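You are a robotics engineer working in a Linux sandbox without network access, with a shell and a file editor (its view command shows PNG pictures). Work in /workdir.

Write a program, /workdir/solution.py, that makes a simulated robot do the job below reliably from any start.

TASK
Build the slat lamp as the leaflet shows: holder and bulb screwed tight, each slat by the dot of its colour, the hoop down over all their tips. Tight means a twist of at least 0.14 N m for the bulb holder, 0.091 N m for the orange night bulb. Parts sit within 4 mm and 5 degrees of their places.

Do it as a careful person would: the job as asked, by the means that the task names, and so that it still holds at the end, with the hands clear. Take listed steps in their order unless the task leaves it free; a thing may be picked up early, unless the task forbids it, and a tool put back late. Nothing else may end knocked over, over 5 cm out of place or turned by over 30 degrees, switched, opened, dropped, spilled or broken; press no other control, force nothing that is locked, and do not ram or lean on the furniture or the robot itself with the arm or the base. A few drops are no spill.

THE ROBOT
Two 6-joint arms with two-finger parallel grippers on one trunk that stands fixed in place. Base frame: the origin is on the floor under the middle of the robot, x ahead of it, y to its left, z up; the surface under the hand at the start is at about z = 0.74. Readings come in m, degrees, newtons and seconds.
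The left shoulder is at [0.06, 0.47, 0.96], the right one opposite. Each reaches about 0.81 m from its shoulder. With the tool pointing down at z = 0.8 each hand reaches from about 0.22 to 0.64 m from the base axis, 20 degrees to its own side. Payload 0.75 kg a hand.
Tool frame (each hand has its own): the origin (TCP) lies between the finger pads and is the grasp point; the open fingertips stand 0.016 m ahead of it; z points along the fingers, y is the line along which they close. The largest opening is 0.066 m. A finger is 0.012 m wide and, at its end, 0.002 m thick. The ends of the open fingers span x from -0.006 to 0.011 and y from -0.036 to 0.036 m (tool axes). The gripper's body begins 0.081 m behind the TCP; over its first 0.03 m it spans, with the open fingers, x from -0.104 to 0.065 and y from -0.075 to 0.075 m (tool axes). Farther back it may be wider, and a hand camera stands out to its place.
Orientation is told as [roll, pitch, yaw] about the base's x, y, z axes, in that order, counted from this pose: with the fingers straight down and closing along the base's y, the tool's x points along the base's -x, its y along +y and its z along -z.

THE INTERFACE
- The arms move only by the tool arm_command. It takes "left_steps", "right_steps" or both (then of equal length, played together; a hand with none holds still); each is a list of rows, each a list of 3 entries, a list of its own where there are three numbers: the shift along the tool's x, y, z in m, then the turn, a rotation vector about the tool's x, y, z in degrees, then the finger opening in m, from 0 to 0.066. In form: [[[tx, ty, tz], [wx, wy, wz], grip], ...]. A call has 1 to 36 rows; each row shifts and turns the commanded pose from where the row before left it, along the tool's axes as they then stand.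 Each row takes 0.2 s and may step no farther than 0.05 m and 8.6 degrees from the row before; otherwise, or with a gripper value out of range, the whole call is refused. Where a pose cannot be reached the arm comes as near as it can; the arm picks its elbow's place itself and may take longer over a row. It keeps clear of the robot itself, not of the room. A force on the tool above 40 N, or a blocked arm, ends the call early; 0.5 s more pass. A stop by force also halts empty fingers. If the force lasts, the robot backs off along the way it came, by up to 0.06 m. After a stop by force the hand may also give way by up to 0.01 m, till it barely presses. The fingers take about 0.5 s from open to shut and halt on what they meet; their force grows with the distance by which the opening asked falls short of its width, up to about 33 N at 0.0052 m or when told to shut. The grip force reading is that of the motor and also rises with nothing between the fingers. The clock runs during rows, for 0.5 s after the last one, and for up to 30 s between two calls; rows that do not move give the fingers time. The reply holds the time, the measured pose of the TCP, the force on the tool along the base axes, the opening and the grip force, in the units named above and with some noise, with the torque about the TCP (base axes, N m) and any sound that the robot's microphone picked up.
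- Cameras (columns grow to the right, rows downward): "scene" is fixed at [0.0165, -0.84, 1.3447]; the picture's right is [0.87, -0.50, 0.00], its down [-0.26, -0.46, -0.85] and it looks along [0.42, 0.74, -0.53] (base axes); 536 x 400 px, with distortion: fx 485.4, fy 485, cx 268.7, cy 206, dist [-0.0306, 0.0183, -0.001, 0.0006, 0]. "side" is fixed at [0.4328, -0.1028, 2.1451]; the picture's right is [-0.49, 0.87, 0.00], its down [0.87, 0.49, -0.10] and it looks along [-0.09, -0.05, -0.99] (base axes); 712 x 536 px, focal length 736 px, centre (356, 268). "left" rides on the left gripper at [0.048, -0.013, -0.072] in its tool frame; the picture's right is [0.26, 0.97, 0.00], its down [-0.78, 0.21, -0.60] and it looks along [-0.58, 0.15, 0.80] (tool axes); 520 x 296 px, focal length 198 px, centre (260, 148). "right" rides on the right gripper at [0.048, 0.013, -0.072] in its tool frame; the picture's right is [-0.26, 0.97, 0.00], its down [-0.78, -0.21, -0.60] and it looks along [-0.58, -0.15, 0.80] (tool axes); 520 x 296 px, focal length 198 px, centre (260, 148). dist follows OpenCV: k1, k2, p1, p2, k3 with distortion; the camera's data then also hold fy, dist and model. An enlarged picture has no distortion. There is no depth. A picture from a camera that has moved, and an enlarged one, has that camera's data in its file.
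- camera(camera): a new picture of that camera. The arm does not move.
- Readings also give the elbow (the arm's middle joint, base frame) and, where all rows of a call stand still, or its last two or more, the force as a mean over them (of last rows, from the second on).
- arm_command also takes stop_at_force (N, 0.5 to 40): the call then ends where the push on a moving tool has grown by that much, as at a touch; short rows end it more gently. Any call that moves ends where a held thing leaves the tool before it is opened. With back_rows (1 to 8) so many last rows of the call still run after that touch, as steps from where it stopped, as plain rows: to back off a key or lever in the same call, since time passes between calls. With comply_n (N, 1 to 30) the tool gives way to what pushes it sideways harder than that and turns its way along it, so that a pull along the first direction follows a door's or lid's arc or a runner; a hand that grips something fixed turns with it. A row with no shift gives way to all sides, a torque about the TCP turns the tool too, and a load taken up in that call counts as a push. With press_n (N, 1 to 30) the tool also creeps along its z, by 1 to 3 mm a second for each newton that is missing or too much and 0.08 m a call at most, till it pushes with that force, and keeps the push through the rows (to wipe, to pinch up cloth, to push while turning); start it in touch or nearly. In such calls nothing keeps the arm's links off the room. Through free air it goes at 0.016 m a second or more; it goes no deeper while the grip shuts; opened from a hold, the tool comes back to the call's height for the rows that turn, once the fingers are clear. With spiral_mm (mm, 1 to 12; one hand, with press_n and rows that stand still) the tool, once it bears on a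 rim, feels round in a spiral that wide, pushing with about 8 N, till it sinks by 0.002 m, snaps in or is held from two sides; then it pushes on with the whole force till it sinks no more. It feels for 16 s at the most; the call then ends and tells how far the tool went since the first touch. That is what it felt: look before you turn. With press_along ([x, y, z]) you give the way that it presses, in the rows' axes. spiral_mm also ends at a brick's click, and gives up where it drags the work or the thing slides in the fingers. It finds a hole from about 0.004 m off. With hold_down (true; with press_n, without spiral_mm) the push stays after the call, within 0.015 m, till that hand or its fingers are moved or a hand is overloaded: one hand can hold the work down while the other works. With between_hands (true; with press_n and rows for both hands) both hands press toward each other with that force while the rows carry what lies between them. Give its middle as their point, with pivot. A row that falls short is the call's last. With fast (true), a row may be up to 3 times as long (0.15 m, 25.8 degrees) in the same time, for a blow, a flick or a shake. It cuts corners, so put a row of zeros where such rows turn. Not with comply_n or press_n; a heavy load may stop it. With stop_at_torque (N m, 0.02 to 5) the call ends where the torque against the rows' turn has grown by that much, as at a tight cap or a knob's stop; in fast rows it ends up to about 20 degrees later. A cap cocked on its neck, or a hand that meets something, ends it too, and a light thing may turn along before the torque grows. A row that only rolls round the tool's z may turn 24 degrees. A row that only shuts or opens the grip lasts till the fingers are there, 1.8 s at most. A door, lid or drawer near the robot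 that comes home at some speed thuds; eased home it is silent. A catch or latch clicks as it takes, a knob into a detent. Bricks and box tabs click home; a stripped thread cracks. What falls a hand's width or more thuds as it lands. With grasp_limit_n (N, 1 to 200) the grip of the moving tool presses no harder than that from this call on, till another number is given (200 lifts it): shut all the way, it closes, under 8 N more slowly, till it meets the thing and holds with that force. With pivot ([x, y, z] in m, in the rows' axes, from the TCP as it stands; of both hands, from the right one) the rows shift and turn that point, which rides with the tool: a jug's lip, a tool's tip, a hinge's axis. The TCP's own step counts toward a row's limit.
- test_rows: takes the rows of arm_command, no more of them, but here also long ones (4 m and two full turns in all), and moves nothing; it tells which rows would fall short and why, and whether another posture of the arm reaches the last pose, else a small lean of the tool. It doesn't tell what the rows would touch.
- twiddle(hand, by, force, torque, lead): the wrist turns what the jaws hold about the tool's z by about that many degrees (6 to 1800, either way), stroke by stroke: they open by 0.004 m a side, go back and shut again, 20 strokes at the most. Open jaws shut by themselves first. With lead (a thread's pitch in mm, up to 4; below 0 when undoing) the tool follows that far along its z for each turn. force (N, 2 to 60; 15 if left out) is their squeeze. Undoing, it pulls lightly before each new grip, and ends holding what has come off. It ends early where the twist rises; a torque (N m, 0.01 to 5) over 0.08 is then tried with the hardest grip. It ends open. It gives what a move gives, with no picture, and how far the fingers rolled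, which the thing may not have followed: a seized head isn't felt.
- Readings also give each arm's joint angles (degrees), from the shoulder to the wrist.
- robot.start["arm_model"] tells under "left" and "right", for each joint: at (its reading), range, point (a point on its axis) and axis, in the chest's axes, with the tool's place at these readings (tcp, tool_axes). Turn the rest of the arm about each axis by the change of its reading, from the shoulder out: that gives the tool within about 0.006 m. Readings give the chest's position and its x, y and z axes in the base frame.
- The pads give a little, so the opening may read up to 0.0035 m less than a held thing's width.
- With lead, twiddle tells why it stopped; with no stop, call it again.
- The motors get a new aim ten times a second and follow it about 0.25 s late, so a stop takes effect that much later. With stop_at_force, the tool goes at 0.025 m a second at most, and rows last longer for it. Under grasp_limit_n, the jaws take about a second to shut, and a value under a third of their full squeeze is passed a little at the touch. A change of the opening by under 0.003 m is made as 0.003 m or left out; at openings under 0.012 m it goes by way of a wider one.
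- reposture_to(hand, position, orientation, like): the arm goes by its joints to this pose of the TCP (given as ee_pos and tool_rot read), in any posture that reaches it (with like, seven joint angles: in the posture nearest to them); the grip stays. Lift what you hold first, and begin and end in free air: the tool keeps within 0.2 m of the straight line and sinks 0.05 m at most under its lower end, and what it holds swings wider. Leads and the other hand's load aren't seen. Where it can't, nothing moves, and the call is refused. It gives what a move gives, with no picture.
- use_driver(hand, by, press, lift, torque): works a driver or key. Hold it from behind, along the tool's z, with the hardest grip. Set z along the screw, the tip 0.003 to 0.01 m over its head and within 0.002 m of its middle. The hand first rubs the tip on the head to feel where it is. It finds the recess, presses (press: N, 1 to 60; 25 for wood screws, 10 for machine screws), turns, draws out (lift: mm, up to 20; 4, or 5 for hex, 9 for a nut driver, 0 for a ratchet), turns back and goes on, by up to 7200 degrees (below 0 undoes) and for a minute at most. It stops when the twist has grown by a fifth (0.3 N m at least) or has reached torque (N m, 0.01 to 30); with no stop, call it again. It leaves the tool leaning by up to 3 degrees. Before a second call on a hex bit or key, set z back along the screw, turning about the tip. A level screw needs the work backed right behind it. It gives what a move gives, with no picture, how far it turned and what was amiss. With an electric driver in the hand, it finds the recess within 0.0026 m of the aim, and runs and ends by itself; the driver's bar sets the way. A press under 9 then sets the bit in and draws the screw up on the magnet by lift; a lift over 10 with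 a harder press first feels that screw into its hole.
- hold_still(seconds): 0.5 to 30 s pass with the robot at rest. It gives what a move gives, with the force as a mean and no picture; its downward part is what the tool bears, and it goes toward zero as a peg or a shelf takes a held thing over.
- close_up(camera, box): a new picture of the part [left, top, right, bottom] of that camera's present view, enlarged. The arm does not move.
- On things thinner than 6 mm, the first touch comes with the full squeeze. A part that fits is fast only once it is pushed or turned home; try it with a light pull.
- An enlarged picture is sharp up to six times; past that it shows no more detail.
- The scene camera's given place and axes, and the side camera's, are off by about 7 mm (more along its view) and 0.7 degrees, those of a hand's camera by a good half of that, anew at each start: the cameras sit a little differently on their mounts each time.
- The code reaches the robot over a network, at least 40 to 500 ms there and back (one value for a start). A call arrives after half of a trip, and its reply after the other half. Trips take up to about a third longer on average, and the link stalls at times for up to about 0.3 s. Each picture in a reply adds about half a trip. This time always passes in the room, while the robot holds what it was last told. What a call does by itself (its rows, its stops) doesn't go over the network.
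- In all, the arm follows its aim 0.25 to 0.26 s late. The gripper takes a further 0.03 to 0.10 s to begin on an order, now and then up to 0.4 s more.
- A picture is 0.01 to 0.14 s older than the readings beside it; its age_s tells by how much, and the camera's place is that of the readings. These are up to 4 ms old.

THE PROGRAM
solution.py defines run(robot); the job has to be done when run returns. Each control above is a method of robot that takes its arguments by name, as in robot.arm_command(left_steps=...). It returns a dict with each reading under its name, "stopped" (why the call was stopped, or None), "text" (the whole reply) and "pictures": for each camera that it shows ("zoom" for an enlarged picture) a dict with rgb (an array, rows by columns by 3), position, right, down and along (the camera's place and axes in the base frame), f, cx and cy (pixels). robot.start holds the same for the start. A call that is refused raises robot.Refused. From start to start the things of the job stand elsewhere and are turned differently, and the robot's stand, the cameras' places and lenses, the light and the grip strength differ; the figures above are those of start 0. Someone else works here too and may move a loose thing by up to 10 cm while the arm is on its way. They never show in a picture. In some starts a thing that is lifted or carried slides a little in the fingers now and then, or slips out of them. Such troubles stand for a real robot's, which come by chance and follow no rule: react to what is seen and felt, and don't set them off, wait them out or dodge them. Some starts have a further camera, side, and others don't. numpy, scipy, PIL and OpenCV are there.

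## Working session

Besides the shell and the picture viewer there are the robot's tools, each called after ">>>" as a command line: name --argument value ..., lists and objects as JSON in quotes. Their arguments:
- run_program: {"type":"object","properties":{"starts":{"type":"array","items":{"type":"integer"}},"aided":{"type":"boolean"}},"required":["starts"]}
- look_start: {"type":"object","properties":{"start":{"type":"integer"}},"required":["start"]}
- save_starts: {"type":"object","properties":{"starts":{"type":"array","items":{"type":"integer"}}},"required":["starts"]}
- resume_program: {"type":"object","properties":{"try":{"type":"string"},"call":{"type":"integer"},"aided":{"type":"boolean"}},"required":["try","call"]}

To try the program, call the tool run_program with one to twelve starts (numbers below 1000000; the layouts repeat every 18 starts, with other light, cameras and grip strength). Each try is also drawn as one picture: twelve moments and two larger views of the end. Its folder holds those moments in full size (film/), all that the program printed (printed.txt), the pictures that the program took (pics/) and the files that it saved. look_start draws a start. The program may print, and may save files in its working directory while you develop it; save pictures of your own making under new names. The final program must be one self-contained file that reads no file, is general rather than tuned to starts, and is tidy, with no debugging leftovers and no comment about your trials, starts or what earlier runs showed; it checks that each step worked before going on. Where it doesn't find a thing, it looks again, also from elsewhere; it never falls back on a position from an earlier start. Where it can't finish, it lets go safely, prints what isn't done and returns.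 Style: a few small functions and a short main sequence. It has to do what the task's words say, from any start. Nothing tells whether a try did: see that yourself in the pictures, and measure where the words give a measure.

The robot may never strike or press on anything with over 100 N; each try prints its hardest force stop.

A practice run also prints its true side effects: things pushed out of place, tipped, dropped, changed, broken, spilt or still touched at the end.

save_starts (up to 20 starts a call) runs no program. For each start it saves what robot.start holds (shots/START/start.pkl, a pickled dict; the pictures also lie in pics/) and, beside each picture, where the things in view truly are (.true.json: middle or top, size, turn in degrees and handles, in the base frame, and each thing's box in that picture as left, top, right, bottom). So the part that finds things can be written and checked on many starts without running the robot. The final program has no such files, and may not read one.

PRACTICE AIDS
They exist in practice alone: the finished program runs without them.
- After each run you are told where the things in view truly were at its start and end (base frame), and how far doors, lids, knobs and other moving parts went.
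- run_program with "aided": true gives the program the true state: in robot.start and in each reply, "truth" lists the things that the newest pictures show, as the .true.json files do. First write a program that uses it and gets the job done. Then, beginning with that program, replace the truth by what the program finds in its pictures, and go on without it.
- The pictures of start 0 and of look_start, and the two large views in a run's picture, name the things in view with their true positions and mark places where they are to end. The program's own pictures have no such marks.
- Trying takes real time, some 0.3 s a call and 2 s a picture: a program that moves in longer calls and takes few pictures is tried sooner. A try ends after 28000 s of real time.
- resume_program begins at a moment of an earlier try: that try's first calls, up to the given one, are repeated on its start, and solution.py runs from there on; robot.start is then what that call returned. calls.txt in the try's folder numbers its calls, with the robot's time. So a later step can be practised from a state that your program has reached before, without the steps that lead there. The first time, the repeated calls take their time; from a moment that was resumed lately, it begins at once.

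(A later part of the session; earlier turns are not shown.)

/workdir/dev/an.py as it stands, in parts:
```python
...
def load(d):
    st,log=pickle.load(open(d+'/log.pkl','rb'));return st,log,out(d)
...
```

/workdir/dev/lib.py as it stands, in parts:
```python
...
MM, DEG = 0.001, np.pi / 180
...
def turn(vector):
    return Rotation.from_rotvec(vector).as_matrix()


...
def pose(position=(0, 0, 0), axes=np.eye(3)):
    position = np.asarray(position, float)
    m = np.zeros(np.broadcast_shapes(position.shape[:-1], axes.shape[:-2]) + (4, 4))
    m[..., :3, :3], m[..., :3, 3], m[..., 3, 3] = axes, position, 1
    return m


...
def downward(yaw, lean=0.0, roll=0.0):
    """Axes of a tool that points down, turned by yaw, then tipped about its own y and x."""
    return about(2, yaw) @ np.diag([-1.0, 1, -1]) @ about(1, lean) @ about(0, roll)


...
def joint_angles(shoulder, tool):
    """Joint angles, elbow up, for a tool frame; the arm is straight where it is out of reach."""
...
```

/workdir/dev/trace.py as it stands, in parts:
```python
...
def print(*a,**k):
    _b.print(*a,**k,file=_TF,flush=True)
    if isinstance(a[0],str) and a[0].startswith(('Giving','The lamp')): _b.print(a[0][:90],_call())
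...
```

>>> run_program --starts '[1000,1001,1002,1003,1004,1005,1006,1007,1008,1009,1010,1011]' --aided false

```text
start 1000: the program ran to its end; ended at 1585 s after 753 calls; force stops 0; side effects: none; picture: runs/045_start1000/film.png
truly, at the start (base frame, m): shade slat middle [0.324, -0.195, 0.813], turned -90.0 degrees; shade slat middle [0.278, 0.115, 0.813], turned -90.0 degrees; shade slat middle [0.416, -0.195, 0.813], turned -90.0 degrees; shade slat middle [0.462, 0.115, 0.813], turned -90.0 degrees; shade slat middle [0.37, 0.115, 0.813], turned -90.0 degrees; shade slat middle [0.462, -0.195, 0.813], turned -90.0 degrees; shade slat middle [0.508, 0.115, 0.813], turned -90.0 degrees; shade slat middle [0.278, -0.195, 0.813], turned -90.0 degrees; shade slat middle [0.508, -0.195, 0.813], turned -90.0 degrees; shade slat middle [0.416, 0.115, 0.813], turned -90.0 degrees; shade slat middle [0.324, 0.115, 0.813], turned -90.0 degrees; shade slat middle [0.37, -0.195, 0.813], turned -90.0 degrees; grooved hoop middle [0.346, 0.248, 0.758], turned 10.0 degrees; bulb holder middle [0.328, -0.413, 0.766], turned -96.0 degrees; orange night bulb middle [0.397, -0.305, 0.763], turned 102.0 degrees; slotted lamp base middle [0.405, -0.04, 0.771], turned -90.0 degrees
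truly, at the end (base frame, m): shade slat middle [0.358, -0.039, 0.827], turned -91.0 degrees; shade slat middle [0.447, -0.064, 0.827], turned -121.0 degrees; shade slat middle [0.381, -0.081, 0.827], turned 150.0 degrees; shade slat middle [0.447, -0.016, 0.827], turned -60.0 degrees; shade slat middle [0.43, 0.002, 0.827], turned -30.0 degrees; shade slat middle [0.364, -0.063, 0.827], turned -61.0 degrees; shade slat middle [0.382, 0.002, 0.827], turned 30.0 degrees; shade slat middle [0.405, -0.088, 0.827], turned 179.0 degrees; shade slat middle [0.429, -0.081, 0.827], turned -150.0 degrees; shade slat middle [0.406, 0.008, 0.827], turned 0.0 degrees; shade slat middle [0.453, -0.04, 0.827], turned -91.0 degrees; shade slat middle [0.364, -0.015, 0.827], turned -121.0 degrees; grooved hoop middle [0.406, -0.041, 0.887], turned 66.0 degrees; bulb holder middle [0.405, -0.04, 0.8], turned 148.0 degrees; orange night bulb middle [0.405, -0.04, 0.832], turned -125.0 degrees
Mishap: the slat did not go all the way down.
The lamp is built.

start 1001: the program ran to its end; ended at 1448 s after 716 calls; force stops 0; side effects: none; picture: runs/045_start1001/film.png
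truly, at the start (base frame, m): shade slat middle [0.324, -0.395, 0.813], turned -90.0 degrees; shade slat middle [0.278, -0.085, 0.813], turned -90.0 degrees; shade slat middle [0.416, -0.395, 0.813], turned -90.0 degrees; shade slat middle [0.462, -0.085, 0.813], turned -90.0 degrees; shade slat middle [0.37, -0.085, 0.813], turned -90.0 degrees; shade slat middle [0.462, -0.395, 0.813], turned -90.0 degrees; shade slat middle [0.508, -0.085, 0.813], turned -90.0 degrees; shade slat middle [0.278, -0.395, 0.813], turned -90.0 degrees; shade slat middle [0.508, -0.395, 0.813], turned -90.0 degrees; shade slat middle [0.416, -0.085, 0.813], turned -90.0 degrees; shade slat middle [0.324, -0.085, 0.813], turned -90.0 degrees; shade slat middle [0.37, -0.395, 0.813], turned -90.0 degrees; grooved hoop middle [0.418, 0.038, 0.758], turned -88.0 degrees; bulb holder middle [0.399, -0.492, 0.766], turned 132.0 degrees; orange night bulb middle [0.42, -0.658, 0.752], turned 44.0 degrees; slotted lamp base middle [0.405, -0.24, 0.771], turned -90.0 degrees
truly, at the end (base frame, m): shade slat middle [0.43, -0.199, 0.827], turned 149.0 degrees; shade slat middle [0.406, -0.192, 0.827], turned 179.0 degrees; shade slat middle [0.453, -0.24, 0.827], turned -91.0 degrees; shade slat middle [0.447, -0.217, 0.827], turned 119.0 degrees; shade slat middle [0.429, -0.282, 0.827], turned -151.0 degrees; shade slat middle [0.363, -0.264, 0.827], turned -61.0 degrees; shade slat middle [0.382, -0.198, 0.827], turned -151.0 degrees; shade slat middle [0.364, -0.215, 0.827], turned -121.0 degrees; shade slat middle [0.357, -0.239, 0.827], turned -91.0 degrees; shade slat middle [0.446, -0.264, 0.827], turned -121.0 degrees; shade slat middle [0.381, -0.282, 0.827], turned 149.0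 degrees; shade slat middle [0.405, -0.288, 0.827], turned 179.0 degrees; grooved hoop middle [0.405, -0.24, 0.887], turned -46.0 degrees; bulb holder middle [0.405, -0.24, 0.8], turned -26.0 degrees; orange night bulb middle [0.405, -0.24, 0.832], turned 18.0 degrees; slotted lamp base middle [0.405, -0.24, 0.771], turned -91.0 degrees
The lamp is built.

start 1002: the program ran to its end; ended at 1732 s after 790 calls; force stops 0; side effects: none; picture: runs/045_start1002/film.png
truly, at the start (base frame, m): shade slat middle [0.374, -0.245, 0.813], turned -90.0 degrees; shade slat middle [0.328, 0.065, 0.813], turned -90.0 degrees; shade slat middle [0.466, -0.245, 0.813], turned -90.0 degrees; shade slat middle [0.512, 0.065, 0.813], turned -90.0 degrees; shade slat middle [0.42, 0.065, 0.813], turned -90.0 degrees; shade slat middle [0.512, -0.245, 0.813], turned -90.0 degrees; shade slat middle [0.558, 0.065, 0.813], turned -90.0 degrees; shade slat middle [0.328, -0.245, 0.813], turned -90.0 degrees; shade slat middle [0.558, -0.245, 0.813], turned -90.0 degrees; shade slat middle [0.466, 0.065, 0.813], turned -90.0 degrees; shade slat middle [0.374, 0.065, 0.813], turned -90.0 degrees; shade slat middle [0.42, -0.245, 0.813], turned -90.0 degrees; grooved hoop middle [0.47, 0.259, 0.758], turned -147.0 degrees; bulb holder middle [0.396, -0.423, 0.766], turned -158.0 degrees; orange night bulb middle [0.538, -0.414, 0.763], turned 88.0 degrees; slotted lamp base middle [0.455, -0.09, 0.771], turned -90.0 degrees
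truly, at the end (base frame, m): shade slat middle [0.479, -0.132, 0.827], turned -151.0 degrees; shade slat middle [0.455, -0.042, 0.827], turned 180.0 degrees; shade slat middle [0.431, -0.049, 0.827], turned -151.0 degrees; shade slat middle [0.497, -0.066, 0.827], turned -61.0 degrees; shade slat middle [0.479, -0.049, 0.827], turned 150.0 degrees; shade slat middle [0.413, -0.114, 0.827], turned -60.0 degrees; shade slat middle [0.431, -0.132, 0.827], turned -31.0 degrees; shade slat middle [0.414, -0.066, 0.827], turned -120.0 degrees; shade slat middle [0.407, -0.09, 0.827], turned -91.0 degrees; shade slat middle [0.496, -0.114, 0.827], turned -120.0 degrees; shade slat middle [0.503, -0.09, 0.827], turned -90.0 degrees; shade slat middle [0.455, -0.138, 0.827], turned 180.0 degrees; grooved hoop middle [0.455, -0.091, 0.887], turned 40.0 degrees; bulb holder middle [0.455, -0.09, 0.8], turned 149.0 degrees; orange night bulb middle [0.455, -0.09, 0.832], turned 41.0 degrees
Mishap: the bulb is not where it was.
Mishap: the bulb is not where it was.
Mishap: the slat did not go all the way down.
The lamp is built.

start 1003: the program ran to its end; ended at 1687 s after 782 calls; force stops 0; side effects: none; picture: runs/045_start1003/film.png
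truly, at the start (base frame, m): shade slat middle [0.324, -0.245, 0.813], turned -90.0 degrees; shade slat middle [0.278, 0.065, 0.813], turned -90.0 degrees; shade slat middle [0.416, -0.245, 0.813], turned -90.0 degrees; shade slat middle [0.462, 0.065, 0.813], turned -90.0 degrees; shade slat middle [0.37, 0.065, 0.813], turned -90.0 degrees; shade slat middle [0.462, -0.245, 0.813], turned -90.0 degrees; shade slat middle [0.508, 0.065, 0.813], turned -90.0 degrees; shade slat middle [0.278, -0.245, 0.813], turned -90.0 degrees; shade slat middle [0.508, -0.245, 0.813], turned -90.0 degrees; shade slat middle [0.416, 0.065, 0.813], turned -90.0 degrees; shade slat middle [0.324, 0.065, 0.813], turned -90.0 degrees; shade slat middle [0.37, -0.245, 0.813], turned -90.0 degrees; grooved hoop middle [0.416, 0.165, 0.758], turned -94.0 degrees; bulb holder middle [0.386, -0.34, 0.766], turned 173.0 degrees; orange night bulb middle [0.493, -0.379, 0.763], turned -11.0 degrees; slotted lamp base middle [0.405, -0.09, 0.771], turned -90.0 degrees
truly, at the end (base frame, m): shade slat middle [0.358, -0.089, 0.827], turned -91.0 degrees; shade slat middle [0.363, -0.113, 0.827], turned -61.0 degrees; shade slat middle [0.453, -0.09, 0.827], turned -91.0 degrees; shade slat middle [0.447, -0.067, 0.827], turned -61.0 degrees; shade slat middle [0.43, -0.049, 0.827], turned 149.0 degrees; shade slat middle [0.406, -0.042, 0.827], turned 179.0 degrees; shade slat middle [0.381, -0.131, 0.827], turned -31.0 degrees; shade slat middle [0.404, -0.138, 0.827], turned 179.0 degrees; shade slat middle [0.429, -0.132, 0.827], turned -150.0 degrees; shade slat middle [0.446, -0.114, 0.827], turned -121.0 degrees; shade slat middle [0.382, -0.048, 0.827], turned -151.0 degrees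; shade slat middle [0.364, -0.066, 0.827], turned -121.0 degrees; grooved hoop middle [0.406, -0.089, 0.887], turned -20.0 degrees; bulb holder middle [0.405, -0.09, 0.8], turned -31.0 degrees; orange night bulb middle [0.405, -0.09, 0.832], turned 74.0 degrees
The lamp is built.

start 1004: the program ran to its end; ended at 1416 s after 751 calls; force stops 0; side effects: none; picture: runs/045_start1004/film.png
truly, at the start (base frame, m): shade slat middle [0.324, -0.295, 0.813], turned -90.0 degrees; shade slat middle [0.278, 0.015, 0.813], turned -90.0 degrees; shade slat middle [0.416, -0.295, 0.813], turned -90.0 degrees; shade slat middle [0.462, 0.015, 0.813], turned -90.0 degrees; shade slat middle [0.37, 0.015, 0.813], turned -90.0 degrees; shade slat middle [0.462, -0.295, 0.813], turned -90.0 degrees; shade slat middle [0.508, 0.015, 0.813], turned -90.0 degrees; shade slat middle [0.278, -0.295, 0.813], turned -90.0 degrees; shade slat middle [0.508, -0.295, 0.813], turned -90.0 degrees; shade slat middle [0.416, 0.015, 0.813], turned -90.0 degrees; shade slat middle [0.324, 0.015, 0.813], turned -90.0 degrees; shade slat middle [0.37, -0.295, 0.813], turned -90.0 degrees; grooved hoop middle [0.417, 0.196, 0.758], turned -13.0 degrees; bulb holder middle [0.403, -0.443, 0.766], turned -17.0 degrees; orange night bulb middle [0.492, -0.503, 0.763], turned -174.0 degrees; slotted lamp base middle [0.405, -0.14, 0.771], turned -90.0 degrees
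truly, at the end (base frame, m): shade slat middle [0.357, -0.14, 0.827], turned -91.0 degrees; shade slat middle [0.364, -0.164, 0.827], turned -61.0 degrees; shade slat middle [0.381, -0.182, 0.827], turned 150.0 degrees; shade slat middle [0.364, -0.116, 0.827], turned -120.0 degrees; shade slat middle [0.429, -0.182, 0.827], turned -151.0 degrees; shade slat middle [0.447, -0.164, 0.827], turned -121.0 degrees; shade slat middle [0.453, -0.141, 0.827], turned -91.0 degrees; shade slat middle [0.447, -0.117, 0.827], turned 119.0 degrees; shade slat middle [0.43, -0.099, 0.827], turned 149.0 degrees; shade slat middle [0.406, -0.092, 0.827], turned 179.0 degrees; shade slat middle [0.382, -0.099, 0.827], turned -151.0 degrees; shade slat middle [0.405, -0.188, 0.827], turned 178.0 degrees; grooved hoop middle [0.406, -0.141, 0.887], turned 50.0 degrees; bulb holder middle [0.405, -0.14, 0.8], turned -16.0 degrees; orange night bulb middle [0.405, -0.14, 0.832], turned 79.0 degrees
Mishap: the slat did not go all the way down.
The lamp is built.

start 1005: the program ran to its end; ended at 1387 s after 726 calls; force stops 0; side effects: none; picture: runs/045_start1005/film.png
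truly, at the start (base frame, m): shade slat middle [0.324, -0.195, 0.813], turned -90.0 degrees; shade slat middle [0.278, 0.115, 0.813], turned -90.0 degrees; shade slat middle [0.416, -0.195, 0.813], turned -90.0 degrees; shade slat middle [0.462, 0.115, 0.813], turned -90.0 degrees; shade slat middle [0.37, 0.115, 0.813], turned -90.0 degrees; shade slat middle [0.462, -0.195, 0.813], turned -90.0 degrees; shade slat middle [0.508, 0.115, 0.813], turned -90.0 degrees; shade slat middle [0.278, -0.195, 0.813], turned -90.0 degrees; shade slat middle [0.508, -0.195, 0.813], turned -90.0 degrees; shade slat middle [0.416, 0.115, 0.813], turned -90.0 degrees; shade slat middle [0.324, 0.115, 0.813], turned -90.0 degrees; shade slat middle [0.37, -0.195, 0.813], turned -90.0 degrees; grooved hoop middle [0.4, 0.292, 0.758], turned -86.0 degrees; bulb holder middle [0.366, -0.401, 0.766], turned -178.0 degrees; orange night bulb middle [0.419, -0.329, 0.763], turned -49.0 degrees; slotted lamp base middle [0.405, -0.04, 0.771], turned -90.0 degrees
truly, at the end (base frame, m): shade slat middle [0.429, -0.081, 0.827], turned -151.0 degrees; shade slat middle [0.447, -0.064, 0.827], turned -122.0 degrees; shade slat middle [0.381, -0.081, 0.827], turned -32.0 degrees; shade slat middle [0.447, -0.016, 0.827], turned -60.0 degrees; shade slat middle [0.43, 0.002, 0.827], turned -31.0 degrees; shade slat middle [0.363, -0.063, 0.827], turned -62.0 degrees; shade slat middle [0.382, 0.002, 0.827], turned 30.0 degrees; shade slat middle [0.405, -0.087, 0.827], turned 179.0 degrees; shade slat middle [0.357, -0.039, 0.827], turned -92.0 degrees; shade slat middle [0.406, 0.008, 0.827], turned -1.0 degrees; shade slat middle [0.453, -0.04, 0.827], turned -91.0 degrees; shade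 slat middle [0.364, -0.015, 0.827], turned -121.0 degrees; grooved hoop middle [0.406, -0.041, 0.887], turned 168.0 degrees; bulb holder middle [0.405, -0.04, 0.8], turned 151.0 degrees; orange night bulb middle [0.405, -0.04, 0.832], turned -121.0 degrees
The lamp is built.

start 1006: the program ran to its end; ended at 918 s after 431 calls; force stops 23, the hardest at 61 N; side effects: none; picture: runs/045_start1006/film.png
truly, at the start (base frame, m): shade slat middle [0.324, -0.345, 0.813], turned -90.0 degrees; shade slat middle [0.278, -0.035, 0.813], turned -90.0 degrees; shade slat middle [0.416, -0.345, 0.813], turned -90.0 degrees; shade slat middle [0.462, -0.035, 0.813], turned -90.0 degrees; shade slat middle [0.37, -0.035, 0.813], turned -90.0 degrees; shade slat middle [0.462, -0.345, 0.813], turned -90.0 degrees; shade slat middle [0.508, -0.035, 0.813], turned -90.0 degrees; shade slat middle [0.278, -0.345, 0.813], turned -90.0 degrees; shade slat middle [0.508, -0.345, 0.813], turned -90.0 degrees; shade slat middle [0.416, -0.035, 0.813], turned -90.0 degrees; shade slat middle [0.324, -0.035, 0.813], turned -90.0 degrees; shade slat middle [0.37, -0.345, 0.813], turned -90.0 degrees; grooved hoop middle [0.357, 0.082, 0.758], turned -43.0 degrees; bulb holder middle [0.324, -0.563, 0.766], turned 9.0 degrees; orange night bulb middle [0.435, -0.393, 0.763], turned -101.0 degrees; slotted lamp base middle [0.405, -0.19, 0.771], turned -90.0 degrees
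truly, at the end (base frame, m): shade slat middle [0.331, -0.337, 0.813], turned -90.0 degrees; shade slat middle [0.285, -0.027, 0.813], turned -90.0 degrees; shade slat middle [0.423, -0.337, 0.813], turned -90.0 degrees; shade slat middle [0.469, -0.027, 0.813], turned -90.0 degrees; shade slat middle [0.377, -0.027, 0.813], turned -90.0 degrees; shade slat middle [0.469, -0.337, 0.813], turned -90.0 degrees; shade slat middle [0.515, -0.027, 0.813], turned -90.0 degrees; shade slat middle [0.285, -0.337, 0.813], turned -90.0 degrees; shade slat middle [0.518, -0.337, 0.813], turned -90.0 degrees; shade slat middle [0.423, -0.027, 0.813], turned -90.0 degrees; shade slat middle [0.331, -0.027, 0.813], turned -90.0 degrees; shade slat middle [0.377, -0.337, 0.813], turned -90.0 degrees; grooved hoop middle [0.364, 0.089, 0.758], turned -43.0 degrees; bulb holder middle [0.414, -0.181, 0.8], turned -13.0 degrees; orange night bulb middle [0.441, -0.386, 0.763], turned -101.0 degrees; slotted lamp base middle [0.414, -0.181, 0.771], turned -90.0 degrees
arm stopped in row 3 (right hand): the force on the tool passed its limit at 56 N (the readings are from after the stop); the commanded pose is now the measured one.
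Mishap: the right arm stopped in row 2 (right hand): the force on the tool passed its limit at 57 N (the readings are from after the stop); the commanded pose is now the measured one.
Mishap: the right arm stopped in row 3 (right hand): the force on the tool passed its limit at 58 N (the readings are from after the stop); the commanded pose is now the measured one.
Mishap: the right arm stopped in row 2 (right hand): the force on the tool passed its limit at 56 N (the readings are from after the stop); the commanded pose is now the measured one.
Mishap: the right arm stopped in row 3 (right hand): the force on the tool passed its limit at 58 N (the readings are from after the stop); the commanded pose is now the measured one.
Mishap: the right arm stopped in row 2 (right hand): the force on the tool passed its limit at 53 N (the readings are from after the stop); the commanded pose is now the measured one.
Mishap: the right arm stopped in row 2 (right hand): the force on the tool passed its limit at 55 N (the readings are from after the stop); the commanded pose is now the measured one.
Mishap: the right arm stopped in row 3 (right hand): the force on the tool passed its limit at 53 N (the readings are from after the stop); the commanded pose is now the measured one.
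Mishap: the right arm stopped in row 2 (right hand): the force on the tool passed its limit at 59 N (the readings are from after the stop); the commanded pose is now the measured one.
Mishap: the right arm stopped in row 2 (right hand): the force on the tool passed its limit at 57 N (the readings are from after the stop); the commanded pose is now the measured one.
Mishap: the right arm stopped in row 2 (right hand): the force on the tool passed its limit at 58 N (the readings are from after the stop); the commanded pose is now the measured one.
Mishap: the right arm stopped in row 2 (right hand): the force on the tool passed its limit at 55 N (the readings are from after the stop); the commanded pose is now the measured one.
Giving up, as the same step keeps failing. Not done: screw in the holder, screw in the bulb, put in slat 1, put in slat 2, put in slat 3, put in slat 4, put in slat 5, put in slat 6, put in slat 7, put in slat 8, put in slat 9, put in slat 10, put in slat 11, put in slat 12, put on the hoop, clear the hands.

start 1007: the program ran to its end; ended at 1919 s after 861 calls; force stops 0; side effects: none; picture: runs/045_start1007/film.png
truly, at the start (base frame, m): shade slat middle [0.324, -0.295, 0.813], turned -90.0 degrees; shade slat middle [0.278, 0.015, 0.813], turned -90.0 degrees; shade slat middle [0.416, -0.295, 0.813], turned -90.0 degrees; shade slat middle [0.462, 0.015, 0.813], turned -90.0 degrees; shade slat middle [0.37, 0.015, 0.813], turned -90.0 degrees; shade slat middle [0.462, -0.295, 0.813], turned -90.0 degrees; shade slat middle [0.508, 0.015, 0.813], turned -90.0 degrees; shade slat middle [0.278, -0.295, 0.813], turned -90.0 degrees; shade slat middle [0.508, -0.295, 0.813], turned -90.0 degrees; shade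 slat middle [0.416, 0.015, 0.813], turned -90.0 degrees; shade slat middle [0.324, 0.015, 0.813], turned -90.0 degrees; shade slat middle [0.37, -0.295, 0.813], turned -90.0 degrees; grooved hoop middle [0.344, 0.173, 0.758], turned -89.0 degrees; bulb holder middle [0.379, -0.346, 0.766], turned -107.0 degrees; orange night bulb middle [0.396, -0.452, 0.763], turned -116.0 degrees; slotted lamp base middle [0.405, -0.14, 0.771], turned -90.0 degrees
truly, at the end (base frame, m): shade slat middle [0.432, -0.178, 0.827], turned -150.0 degrees; shade slat middle [0.367, -0.16, 0.828], turned 120.0 degrees; shade slat middle [0.384, -0.095, 0.827], turned -150.0 degrees; shade slat middle [0.367, -0.112, 0.827], turned -121.0 degrees; shade slat middle [0.36, -0.137, 0.828], turned -91.0 degrees; shade slat middle [0.45, -0.16, 0.827], turned -120.0 degrees; shade slat middle [0.456, -0.136, 0.827], turned -90.0 degrees; shade slat middle [0.408, -0.185, 0.827], turned -180.0 degrees; shade slat middle [0.432, -0.095, 0.827], turned 150.0 degrees; shade slat middle [0.408, -0.088, 0.827], turned -180.0 degrees; shade slat middle [0.384, -0.178, 0.827], turned 150.0 degrees; shade slat middle [0.45, -0.112, 0.827], turned 120.0 degrees; grooved hoop middle [0.41, -0.137, 0.888], turned -57.0 degrees; bulb holder middle [0.408, -0.136, 0.8], turned -21.0 degrees; orange night bulb middle [0.408, -0.136, 0.832], turned 74.0 degrees; slotted lamp base middle [0.408, -0.136, 0.771], turned -90.0 degrees
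Mishap: the bulb did not go all the way down.
Mishap: the bulb did not go all the way down.
Mishap: the bulb did not go all the way down.
Mishap: the slat did not go all the way down.
The lamp is built.

start 1008: the program ran to its end; ended at 1668 s after 740 calls; force stops 0; side effects: none; picture: runs/045_start1008/film.png
truly, at the start (base frame, m): shade slat middle [0.324, -0.295, 0.813], turned -90.0 degrees; shade slat middle [0.278, 0.015, 0.813], turned -90.0 degrees; shade slat middle [0.416, -0.295, 0.813], turned -90.0 degrees; shade slat middle [0.462, 0.015, 0.813], turned -90.0 degrees; shade slat middle [0.37, 0.015, 0.813], turned -90.0 degrees; shade slat middle [0.462, -0.295, 0.813], turned -90.0 degrees; shade slat middle [0.508, 0.015, 0.813], turned -90.0 degrees; shade slat middle [0.278, -0.295, 0.813], turned -90.0 degrees; shade slat middle [0.508, -0.295, 0.813], turned -90.0 degrees; shade slat middle [0.416, 0.015, 0.813], turned -90.0 degrees; shade slat middle [0.324, 0.015, 0.813], turned -90.0 degrees; shade slat middle [0.37, -0.295, 0.813], turned -90.0 degrees; grooved hoop middle [0.355, 0.157, 0.758], turned -81.0 degrees; bulb holder middle [0.311, -0.384, 0.766], turned 48.0 degrees; orange night bulb middle [0.421, -0.479, 0.763], turned 46.0 degrees; slotted lamp base middle [0.405, -0.14, 0.771], turned -90.0 degrees
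truly, at the end (base frame, m): shade slat middle [0.428, -0.182, 0.827], turned -151.0 degrees; shade slat middle [0.363, -0.164, 0.827], turned 118.0 degrees; shade slat middle [0.381, -0.099, 0.827], turned -151.0 degrees; shade slat middle [0.364, -0.116, 0.827], turned -121.0 degrees; shade slat middle [0.357, -0.14, 0.827], turned -91.0 degrees; shade slat middle [0.447, -0.164, 0.827], turned -122.0 degrees; shade slat middle [0.453, -0.141, 0.827], turned -91.0 degrees; shade slat middle [0.405, -0.188, 0.827], turned 179.0 degrees; shade slat middle [0.429, -0.099, 0.827], turned 149.0 degrees; shade slat middle [0.406, -0.092, 0.827], turned 179.0 degrees; shade slat middle [0.381, -0.181, 0.827], turned 149.0 degrees; shade slat middle [0.447, -0.116, 0.827], turned -61.0 degrees; grooved hoop middle [0.405, -0.14, 0.887], turned -76.0 degrees; bulb holder middle [0.405, -0.14, 0.8], turned -15.0 degrees; orange night bulb middle [0.405, -0.14, 0.832], turned 72.0 degrees; slotted lamp base middle [0.405, -0.14, 0.771], turned -91.0 degrees
The lamp is built.

start 1009: the program ran to its end; ended at 2102 s after 952 calls; force stops 1, the hardest at 52 N; side effects: none; picture: runs/045_start1009/film.png
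truly, at the start (base frame, m): shade slat middle [0.324, -0.295, 0.813], turned -90.0 degrees; shade slat middle [0.278, 0.015, 0.813], turned -90.0 degrees; shade slat middle [0.416, -0.295, 0.813], turned -90.0 degrees; shade slat middle [0.462, 0.015, 0.813], turned -90.0 degrees; shade slat middle [0.37, 0.015, 0.813], turned -90.0 degrees; shade slat middle [0.462, -0.295, 0.813], turned -90.0 degrees; shade slat middle [0.508, 0.015, 0.813], turned -90.0 degrees; shade slat middle [0.278, -0.295, 0.813], turned -90.0 degrees; shade slat middle [0.508, -0.295, 0.813], turned -90.0 degrees; shade slat middle [0.416, 0.015, 0.813], turned -90.0 degrees; shade slat middle [0.324, 0.015, 0.813], turned -90.0 degrees; shade slat middle [0.37, -0.295, 0.813], turned -90.0 degrees; grooved hoop middle [0.394, 0.231, 0.758], turned -36.0 degrees; bulb holder middle [0.307, -0.352, 0.766], turned 23.0 degrees; orange night bulb middle [0.447, -0.474, 0.763], turned -120.0 degrees; slotted lamp base middle [0.405, -0.14, 0.771], turned -90.0 degrees
truly, at the end (base frame, m): shade slat middle [0.358, -0.14, 0.827], turned -90.0 degrees; shade slat middle [0.364, -0.164, 0.827], turned -61.0 degrees; shade slat middle [0.381, -0.181, 0.827], turned 149.0 degrees; shade slat middle [0.364, -0.116, 0.827], turned -120.0 degrees; shade slat middle [0.429, -0.182, 0.827], turned -150.0 degrees; shade slat middle [0.447, -0.164, 0.827], turned -121.0 degrees; shade slat middle [0.454, -0.141, 0.827], turned -91.0 degrees; shade slat middle [0.447, -0.116, 0.827], turned -61.0 degrees; shade slat middle [0.43, -0.099, 0.827], turned 150.0 degrees; shade slat middle [0.406, -0.092, 0.827], turned 180.0 degrees; shade slat middle [0.382, -0.098, 0.827], turned -151.0 degrees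; shade slat middle [0.405, -0.188, 0.827], turned 179.0 degrees; grooved hoop middle [0.406, -0.14, 0.887], turned 67.0 degrees; bulb holder middle [0.406, -0.14, 0.8], turned -29.0 degrees; orange night bulb middle [0.406, -0.14, 0.832], turned 70.0 degrees
Mishap: the holder cannot be reached.
Mishap: the holder cannot be reached.
Mishap: the holder cannot be reached.
Mishap: the holder cannot be reached.
Mishap: the right arm stopped in row 3 (right hand): the force on the tool passed its limit at 52 N (the readings are from after the stop); the commanded pose is now the measured one.
Mishap: the right arm stopped in row 6 (right hand): the held thing left the tool; the commanded pose is now the measured one.
Mishap: the slat did not go all the way down.
The lamp is built.

start 1010: the program ran to its end; ended at 1381 s after 719 calls; force stops 0; side effects: none; picture: runs/045_start1010/film.png
truly, at the start (base frame, m): shade slat middle [0.324, -0.295, 0.813], turned -90.0 degrees; shade slat middle [0.278, 0.015, 0.813], turned -90.0 degrees; shade slat middle [0.416, -0.295, 0.813], turned -90.0 degrees; shade slat middle [0.462, 0.015, 0.813], turned -90.0 degrees; shade slat middle [0.37, 0.015, 0.813], turned -90.0 degrees; shade slat middle [0.462, -0.295, 0.813], turned -90.0 degrees; shade slat middle [0.508, 0.015, 0.813], turned -90.0 degrees; shade slat middle [0.278, -0.295, 0.813], turned -90.0 degrees; shade slat middle [0.508, -0.295, 0.813], turned -90.0 degrees; shade slat middle [0.416, 0.015, 0.813], turned -90.0 degrees; shade slat middle [0.324, 0.015, 0.813], turned -90.0 degrees; shade slat middle [0.37, -0.295, 0.813], turned -90.0 degrees; grooved hoop middle [0.414, 0.126, 0.758], turned 60.0 degrees; bulb holder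 middle [0.359, -0.503, 0.766], turned -145.0 degrees; orange night bulb middle [0.453, -0.369, 0.763], turned -1.0 degrees; slotted lamp base middle [0.405, -0.14, 0.771], turned -90.0 degrees
truly, at the end (base frame, m): shade slat middle [0.357, -0.139, 0.827], turned -91.0 degrees; shade slat middle [0.363, -0.163, 0.827], turned -61.0 degrees; shade slat middle [0.381, -0.182, 0.827], turned 149.0 degrees; shade slat middle [0.447, -0.117, 0.827], turned 119.0 degrees; shade slat middle [0.429, -0.099, 0.827], turned 149.0 degrees; shade slat middle [0.406, -0.092, 0.827], turned 179.0 degrees; shade slat middle [0.453, -0.141, 0.827], turned -91.0 degrees; shade slat middle [0.404, -0.188, 0.827], turned 179.0 degrees; shade slat middle [0.428, -0.182, 0.827], turned -151.0 degrees; shade slat middle [0.446, -0.165, 0.827], turned -121.0 degrees; shade slat middle [0.382, -0.098, 0.827], turned -151.0 degrees; shade slat middle [0.364, -0.115, 0.827], turned -121.0 degrees; grooved hoop middle [0.406, -0.141, 0.887], turned -37.0 degrees; bulb holder middle [0.405, -0.14, 0.8], turned -30.0 degrees; orange night bulb middle [0.405, -0.14, 0.832], turned 70.0 degrees
The lamp is built.

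start 1011: the program ran to its end; ended at 1490 s after 780 calls; force stops 0; side effects: none; picture: runs/045_start1011/film.png
truly, at the start (base frame, m): shade slat middle [0.374, -0.395, 0.813], turned -90.0 degrees; shade slat middle [0.328, -0.085, 0.813], turned -90.0 degrees; shade slat middle [0.466, -0.395, 0.813], turned -90.0 degrees; shade slat middle [0.512, -0.085, 0.813], turned -90.0 degrees; shade slat middle [0.42, -0.085, 0.813], turned -90.0 degrees; shade slat middle [0.512, -0.395, 0.813], turned -90.0 degrees; shade slat middle [0.558, -0.085, 0.813], turned -90.0 degrees; shade slat middle [0.328, -0.395, 0.813], turned -90.0 degrees; shade slat middle [0.558, -0.395, 0.813], turned -90.0 degrees; shade slat middle [0.466, -0.085, 0.813], turned -90.0 degrees; shade slat middle [0.374, -0.085, 0.813], turned -90.0 degrees; shade slat middle [0.42, -0.395, 0.813], turned -90.0 degrees; grooved hoop middle [0.487, 0.09, 0.758], turned 58.0 degrees; bulb holder middle [0.379, -0.6, 0.766], turned 14.0 degrees; orange night bulb middle [0.53, -0.505, 0.763], turned -179.0 degrees; slotted lamp base middle [0.455, -0.24, 0.771], turned -90.0 degrees
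truly, at the end (base frame, m): shade slat middle [0.408, -0.24, 0.827], turned -91.0 degrees; shade slat middle [0.497, -0.265, 0.827], turned -121.0 degrees; shade slat middle [0.431, -0.281, 0.827], turned 150.0 degrees; shade slat middle [0.497, -0.216, 0.827], turned 119.0 degrees; shade slat middle [0.48, -0.199, 0.827], turned 149.0 degrees; shade slat middle [0.456, -0.192, 0.827], turned 179.0 degrees; shade slat middle [0.504, -0.241, 0.827], turned -91.0 degrees; shade slat middle [0.414, -0.216, 0.827], turned -121.0 degrees; shade slat middle [0.479, -0.282, 0.827], turned -151.0 degrees; shade slat middle [0.414, -0.264, 0.827], turned -61.0 degrees; shade slat middle [0.432, -0.198, 0.827], turned -151.0 degrees; shade slat middle [0.455, -0.288, 0.827], turned 179.0 degrees; grooved hoop middle [0.456, -0.24, 0.887], turned 15.0 degrees; bulb holder middle [0.455, -0.24, 0.8], turned -32.0 degrees; orange night bulb middle [0.455, -0.24, 0.832], turned 66.0 degrees; slotted lamp base middle [0.455, -0.24, 0.771], turned -91.0 degrees
Mishap: the slat did not go all the way down.
The lamp is built.
```

```bash
cd /workdir && ls runs/045_start1006 runs/045_start1006/film; ls runs/045_start1006/pics | wc -l; head -8 runs/045_start1006/printed.txt | cut -c1-200; wc -l runs/045_start1006/calls.txt; sed -n 118,150p runs/045_start1006/calls.txt | cut -c1-150
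```

```text
runs/045_start1006:
calls.txt
film
film.png
pics
printed.txt
solution.py

runs/045_start1006/film:
00_0s.png
01_37s.png
02_80s.png
03_108s.png
04_147s.png
05_194s.png
06_286s.png
07_366s.png
08_470s.png
09_580s.png
10_795s.png
11_918s.png
148
Mishap: the right arm stopped in row 3 (right hand): the held thing left the tool; the commanded pose is now the measured one.
Mishap: the right arm stopped in row 2 (right hand): the force on the tool passed its limit at 58 N (the readings are from after the stop); the commanded pose is now the measured one.
Mishap: the right arm stopped in row 3 (right hand): the force on the tool passed its limit at 61 N (the readings are from after the stop); the commanded pose is now the measured one.
Mishap: the right arm stopped in row 2 (right hand): the force on the tool passed its limit at 55 N (the readings are from after the stop); the commanded pose is now the measured one.
Mishap: the right arm stopped in row 2 (right hand): the force on the tool passed its limit at 56 N (the readings are from after the stop); the commanded pose is now the measured one.
Mishap: the right arm stopped in row 2 (right hand): the force on the tool passed its limit at 61 N (the readings are from after the stop); the commanded pose is now the measured one.
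Mishap: the right arm stopped in row 3 (right hand): the force on the tool passed its limit at 59 N (the readings are from after the stop); the commanded pose is now the measured one.
Mishap: the right arm stopped in row 2 (right hand): the force on the tool passed its limit at 59 N (the readings are from after the stop); the commanded pose is now the measured one.
431 runs/045_start1006/calls.txt
118 408.1 s arm_command
119 408.3 s close_up
120 417.8 s arm_command
121 422.4 s arm_command
122 424.5 s arm_command
123 425.0 s close_up
124 426.8 s arm_command
125 428.2 s arm_command
126 429.6 s arm_command
127 431.1 s arm_command
128 432.7 s arm_command
129 434.9 s arm_command
130 441.2 s arm_command
131 444.6 s arm_command
132 445.0 s close_up
133 445.5 s close_up
134 447.6 s arm_command
135 448.8 s arm_command
136 450.2 s arm_command
137 451.6 s arm_command
138 453.0 s arm_command
139 454.5 s arm_command
140 456.5 s arm_command
141 458.7 s arm_command
142 463.2 s arm_command
143 469.9 s arm_command
144 472.5 s arm_command
145 472.8 s close_up
146 474.6 s arm_command
147 476.3 s arm_command
148 477.7 s arm_command
149 479.1 s arm_command
150 481.4 s arm_command
```

View /workdir/runs/045_start1006/film.png

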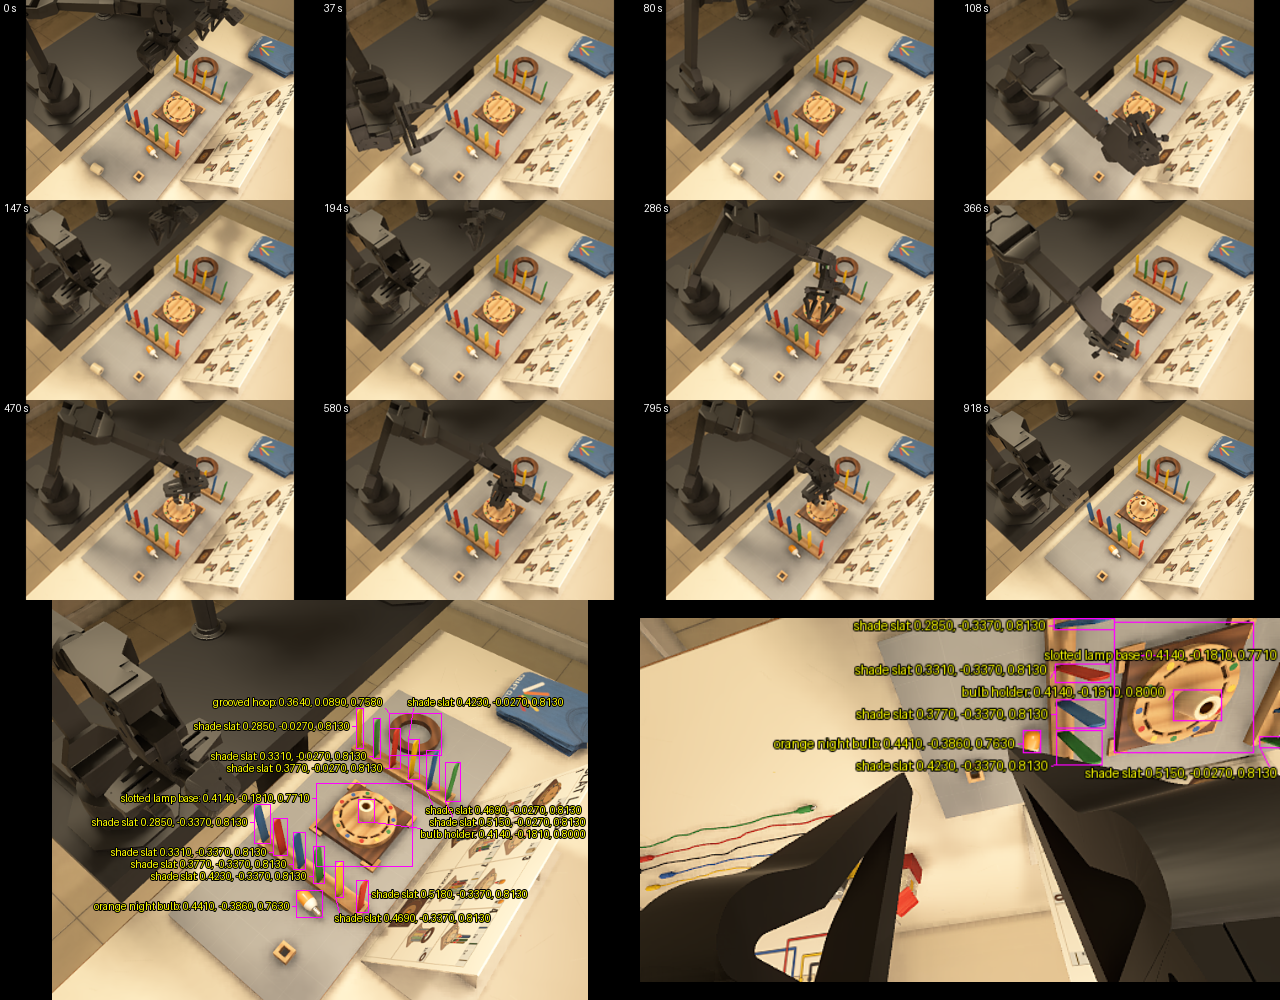

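```bash
cd /workdir/dev && cat > sc.py <<'E'
import sys,pickle
from lib import *
np.set_printoptions(precision=2,suppress=True,linewidth=200)
def rp(d): return pose(d['right_ee_pos'],Rotation.from_euler('xyz',d['right_tool_rot'],degrees=True).as_matrix()@downward(0.0))
def series(path):
    start,log=pickle.load(open(path+'/log.pkl','rb'))
    sh=pose(np.add(start['chest position'],start['arm_model']['right']['point'][1]))
    cmd=rp(start);rows=[]
    for i,(n,k,d) in enumerate(log):
        if isinstance(d,str) or 'right_steps' not in k: continue
        for t,w,g in k['right_steps']: cmd=cmd@pose(t,turn(np.array(w)*DEG))
        r=rp(d);lag=(joint_angles(sh,cmd)-joint_angles(sh,r))/DEG
        st=k['right_steps']
        kind='w' if len(st)==3 and abs(st[0][1][2])>5 and st[0][2]==0 else 'g' if 'grasp_limit_n' in k else 'c' if len(st)==1 and st[0][2]==0 else '-'
        rows.append((i+1,kind,lag,d['right_wrist_torque'],d['right_wrist_force'],d['right_width'],d['right_gripper_force'],r[:3,3],joint_angles(sh,r)[5]/DEG,d['stopped']))
        if d['stopped']: cmd=r
    return rows
if __name__=='__main__':
    rows=series(sys.argv[1]);a,b=map(int,sys.argv[2:4]);p0=None
    for i,kind,lag,T,F,w,g,p,q6,st in rows:
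        if a<=i<=b:
            p0=p if p0 is None else p0
            print(i,kind,f'q6 {q6:6.1f} lag6 {lag[5]:5.2f} Tz {T[2]:5.2f} F',np.array(F),f'w {w*1e3:.1f} g {g:.0f} p',(p-p0)/MM,'STOP' if st else '')
E
python3 sc.py ../runs/044_start301 366 389; python3 sc.py ../runs/044_start301 222 236
```

```text
366 w q6   62.5 lag6  0.05 Tz  0.01 F [-3.3 -5.2  0.4] w 24.4 g 13 p [0. 0. 0.] 
367 w q6   74.4 lag6  0.16 Tz  0.00 F [1.7 0.3 1.5] w 24.4 g 12 p [ 0.  -0.1 -0.1] 
368 w q6   86.1 lag6  0.47 Tz  0.04 F [ 1.7 -0.3  1.2] w 24.4 g 12 p [ 0.  -0.2 -0.2] 
369 w q6   98.1 lag6  0.46 Tz  0.06 F [ 0.9 -1.4  1.6] w 24.4 g 12 p [ 0.  -0.3 -0.3] 
370 w q6  110.1 lag6  0.47 Tz  0.03 F [ 0.6 -1.3  0.8] w 24.4 g 12 p [-0.1 -0.4 -0.5] 
371 w q6  122.3 lag6  0.35 Tz  0.02 F [4.  1.8 1.3] w 24.4 g 12 p [-0.2 -0.6 -0.8] 
372 w q6  133.8 lag6  0.84 Tz  0.10 F [-4.1 -6.4  0.7] w 24.4 g 12 p [-0.4 -0.7 -0.9] 
373 - q6  134.2 lag6  0.45 Tz  0.08 F [ 0.6 -0.2  0.6] w 38.5 g 0 p [-0.8  0.2 -1. ] 
374 - q6 -130.0 lag6 -0.19 Tz -0.05 F [-3.3 -3.6 -1.2] w 38.5 g 0 p [-1.4  0.9 -0.8] 
375 - q6 -130.4 lag6 -0.19 Tz -0.03 F [-2.4 -2.9 -2.3] w 38.5 g 0 p [-0.7 -0.3 -0.7] 
376 g q6 -130.7 lag6  0.07 Tz -0.01 F [-1.4 -1.4 -0.9] w 24.4 g 12 p [ 0.1 -0.9 -0.6] 
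377 w q6 -119.2 lag6  0.79 Tz  0.21 F [-2.4 -3.1 -0.3] w 24.4 g 12 p [ 0.4 -1.3 -0.7] 
378 w q6 -106.7 lag6  0.26 Tz  0.09 F [-2.5 -4.3 -0.8] w 24.4 g 12 p [ 0.7 -1.9 -0.7] 
379 w q6  -95.2 lag6  0.73 Tz  0.18 F [-1.3 -3.1  1.1] w 23.7 g 12 p [ 2.2 -3.4 -1. ] 
380 w q6  -83.7 lag6  1.24 Tz  0.22 F [2.5 0.5 3.4] w 23.7 g 12 p [ 2.2 -3.8 -0.9] 
381 w q6  -70.8 lag6  0.36 Tz  0.10 F [ 0.5 -3.2  1.8] w 21.8 g 12 p [ 3.1 -5.7 -0.6] 
382 w q6  -59.0 lag6  0.51 Tz  0.20 F [-0.4 -5.4  7.8] w 20.4 g 12 p [ 2.4 -7.7 -0.4] 
383 w q6  -47.3 lag6  0.84 Tz  0.21 F [-0.8 -5.8  9.2] w 18.5 g 13 p [ 0.8 -8.9  0. ] 
384 w q6  -35.3 lag6  0.82 Tz  0.22 F [-4.6 -7.3 11.6] w 16.6 g 12 p [-1.3 -9.4  0.4] 
385 w q6  -23.2 lag6  0.72 Tz  0.21 F [ -9.  -10.2  11.4] w 13.7 g 12 p [-3.8 -7.6  1.5] 
386 w q6  -10.8 lag6  0.35 Tz  0.08 F [-5.8 -5.5 13.7] w 10.0 g 12 p [-6.  -5.6  2.1] 
387 w q6    1.1 lag6  0.41 Tz  0.06 F [-15.6 -13.5  12.7] w 6.7 g 12 p [-6.7 -4.2  4.5] 
388 w q6   13.5 lag6  0.01 Tz  0.02 F [1.7 1.6 2.5] w 0.0 g 17 p [-7.9 -2.8  4.9] STOP
389 - q6   13.6 lag6 -0.07 Tz  0.00 F [-6.8 -6.8 -1.8] w 10.0 g 0 p [-9.5 -2.6  5. ] 
222 - q6 -130.5 lag6 -0.38 Tz -0.06 F [-4.8 -4.1  0. ] w 42.2 g 0 p [0. 0. 0.] 
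223 g q6 -130.5 lag6 -0.41 Tz -0.01 F [-0.7 -0.3  0.1] w 28.5 g 21 p [ 0.1 -0.2  0.2] 
224 w q6 -118.8 lag6  0.00 Tz  0.05 F [4.4 5.2 2.7] w 28.5 g 21 p [0.5 0.1 0. ] 
225 w q6 -106.9 lag6  0.17 Tz  0.08 F [-2.7 -0.8  0.2] w 28.5 g 21 p [0.5 0.2 0. ] 
226 w q6  -95.2 lag6  0.40 Tz  0.08 F [-4.  -2.5 -0.9] w 28.5 g 21 p [0.5 0.2 0. ] 
227 w q6  -83.1 lag6  0.33 Tz  0.05 F [-2.6 -1.1 -0.3] w 28.5 g 21 p [ 0.5  0.1 -0.1] 
228 w q6  -71.1 lag6  0.39 Tz -0.01 F [-1.5 -2.   0.2] w 28.5 g 21 p [0.5 0.1 0. ] 
229 w q6  -58.9 lag6  0.12 Tz  0.07 F [-2.5 -1.6  0.1] w 28.5 g 22 p [ 0.8  0.1 -0.3] 
230 w q6  -47.1 lag6  0.38 Tz  0.09 F [-3.2 -3.2  0.8] w 28.5 g 21 p [ 0.8 -0.2 -0.3] 
231 w q6  -35.0 lag6  0.27 Tz  0.08 F [-2.5 -2.5  0.5] w 28.5 g 21 p [ 0.8 -0.3 -0.4] 
232 w q6  -23.2 lag6  0.40 Tz  0.09 F [-0.9 -1.   0.8] w 28.5 g 21 p [ 0.7 -0.3 -0.5] 
233 w q6  -11.0 lag6  0.29 Tz  0.09 F [-3.1 -2.4  0.1] w 28.5 g 21 p [ 0.6 -0.4 -0.5] 
234 w q6    0.9 lag6  0.34 Tz  0.05 F [-7.1 -6.1 -0.3] w 28.5 g 21 p [ 0.3 -0.6 -0.2] 
235 w q6   13.2 lag6 -0.00 Tz  0.06 F [-5.6 -5.9  0.1] w 28.5 g 21 p [ 0.5 -0.3 -0.2] 
236 w q6   24.8 lag6  0.42 Tz  0.07 F [-0.2  0.4  0.2] w 28.5 g 20 p [ 0.6 -0.2 -0.2] 
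```

```bash
cd /workdir && ls runs/045_start1009/pics | grep -v json | sed -n '38,110p' | tr '\n' ' '; echo; awk 'NR>=95 && NR<=215 {printf "%s:%s:%s ", $1,$2,substr($4,1,1)}' runs/045_start1009/calls.txt; cat runs/045_start1009/pics/$(ls runs/045_start1009/pics | grep json | sed -n 60p) | head -c 600
```

```text
121_zoom.png 126_zoom.png 129_zoom.png 133_zoom.png 135_zoom.png 137_zoom.png 140_zoom.png 143_zoom.png 146_zoom.png 151_zoom.png 153_zoom.png 156_zoom.png 159_zoom.png 161_zoom.png 165_zoom.png 167_zoom.png 169_zoom.png 171_zoom.png 173_zoom.png 176_zoom.png 178_zoom.png 180_zoom.png 182_zoom.png 187_zoom.png 190_zoom.png 192_zoom.png 196_zoom.png 198_zoom.png 201_zoom.png 204_zoom.png 206_zoom.png 209_zoom.png 211_zoom.png 214_zoom.png 216_zoom.png 218_zoom.png 220_zoom.png 222_zoom.png 226_zoom.png 229_zoom.png 231_zoom.png 235_zoom.png 238_zoom.png 241_zoom.png 244_zoom.png 247_zoom.png 250_zoom.png 253_zoom.png 258_zoom.png 260_zoom.png 263_zoom.png 265_zoom.png 269_zoom.png 271_zoom.png 273_zoom.png 275_zoom.png 277_zoom.png 280_zoom.png 286_zoom.png 288_zoom.png 290_zoom.png 293_zoom.png 295_zoom.png 297_zoom.png 299_zoom.png 301_zoom.png 303_zoom.png 306_zoom.png 310_zoom.png 312_zoom.png 314_zoom.png 317_zoom.png 319_zoom.png 
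95:303.7:a 96:305.7:a 97:305.8:c 98:308.2:a 99:314.6:a 100:314.7:c 101:319.4:a 102:321.4:a 103:321.5:c 104:327.4:a 105:327.5:c 106:332.4:a 107:332.5:c 108:337.1:a 109:337.2:c 110:340.7:a 111:344.8:a 112:344.9:c 113:351.3:a 114:353.8:a 115:353.9:c 116:358.7:a 117:366.6:a 118:369.4:a 119:369.5:c 120:372.7:a 121:372.8:c 122:378.2:a 123:378.3:c 124:381.9:a 125:387.0:a 126:387.1:c 127:391.6:a 128:391.8:c 129:397.6:a 130:399.8:a 131:399.9:c 132:407.9:a 133:408.0:c 134:411.7:a 135:411.8:c 136:414.8:a 137:414.9:c 138:417.8:a 139:417.9:c 140:423.9:a 141:424.0:c 142:431.5:a 143:431.6:c 144:436.2:a 145:436.3:c 146:443.2:a 147:443.3:c 148:451.4:a 149:452.4:a 150:455.2:a 151:455.3:c 152:464.6:a 153:465.8:a 154:465.9:c 155:473.7:a 156:473.8:c 157:476.7:a 158:478.6:a 159:478.7:c 160:484.4:a 161:484.5:c 162:492.6:a 163:493.9:a 164:493.9:c 165:502.2:a 166:502.3:c 167:509.8:a 168:509.9:c 169:518.0:a 170:519.6:a 171:519.7:c 172:528.0:a 173:528.1:c 174:533.5:a 175:533.6:c 176:544.1:a 177:544.2:c 178:547.9:a 179:548.0:c 180:555.8:a 181:555.9:c 182:559.7:a 183:559.9:c 184:565.5:a 185:568.7:a 186:568.8:c 187:576.0:a 188:579.8:a 189:579.9:c 190:586.4:a 191:586.5:c 192:589.9:a 193:595.8:a 194:595.9:c 195:602.8:a 196:605.4:a 197:605.5:c 198:608.7:a 199:613.8:a 200:613.9:c 201:618.0:a 202:623.2:a 203:623.3:c 204:629.8:a 205:629.9:c 206:638.1:a 207:639.3:a 208:639.4:c 209:645.5:a 210:648.5:a 211:648.6:c 212:658.0:a 213:659.4:a 214:665.7:a 215:665.8:c {"position": [0.4397, -0.6211, 0.9413], "right": [-0.6161, -0.5903, -0.5215], "down": [-0.7465, 0.2264, 0.6256], "along": [-0.2512, 0.7748, -0.5801], "f": 651.1, "cx": 214.0, "cy": 345.3, "age_s": 0.095}
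```

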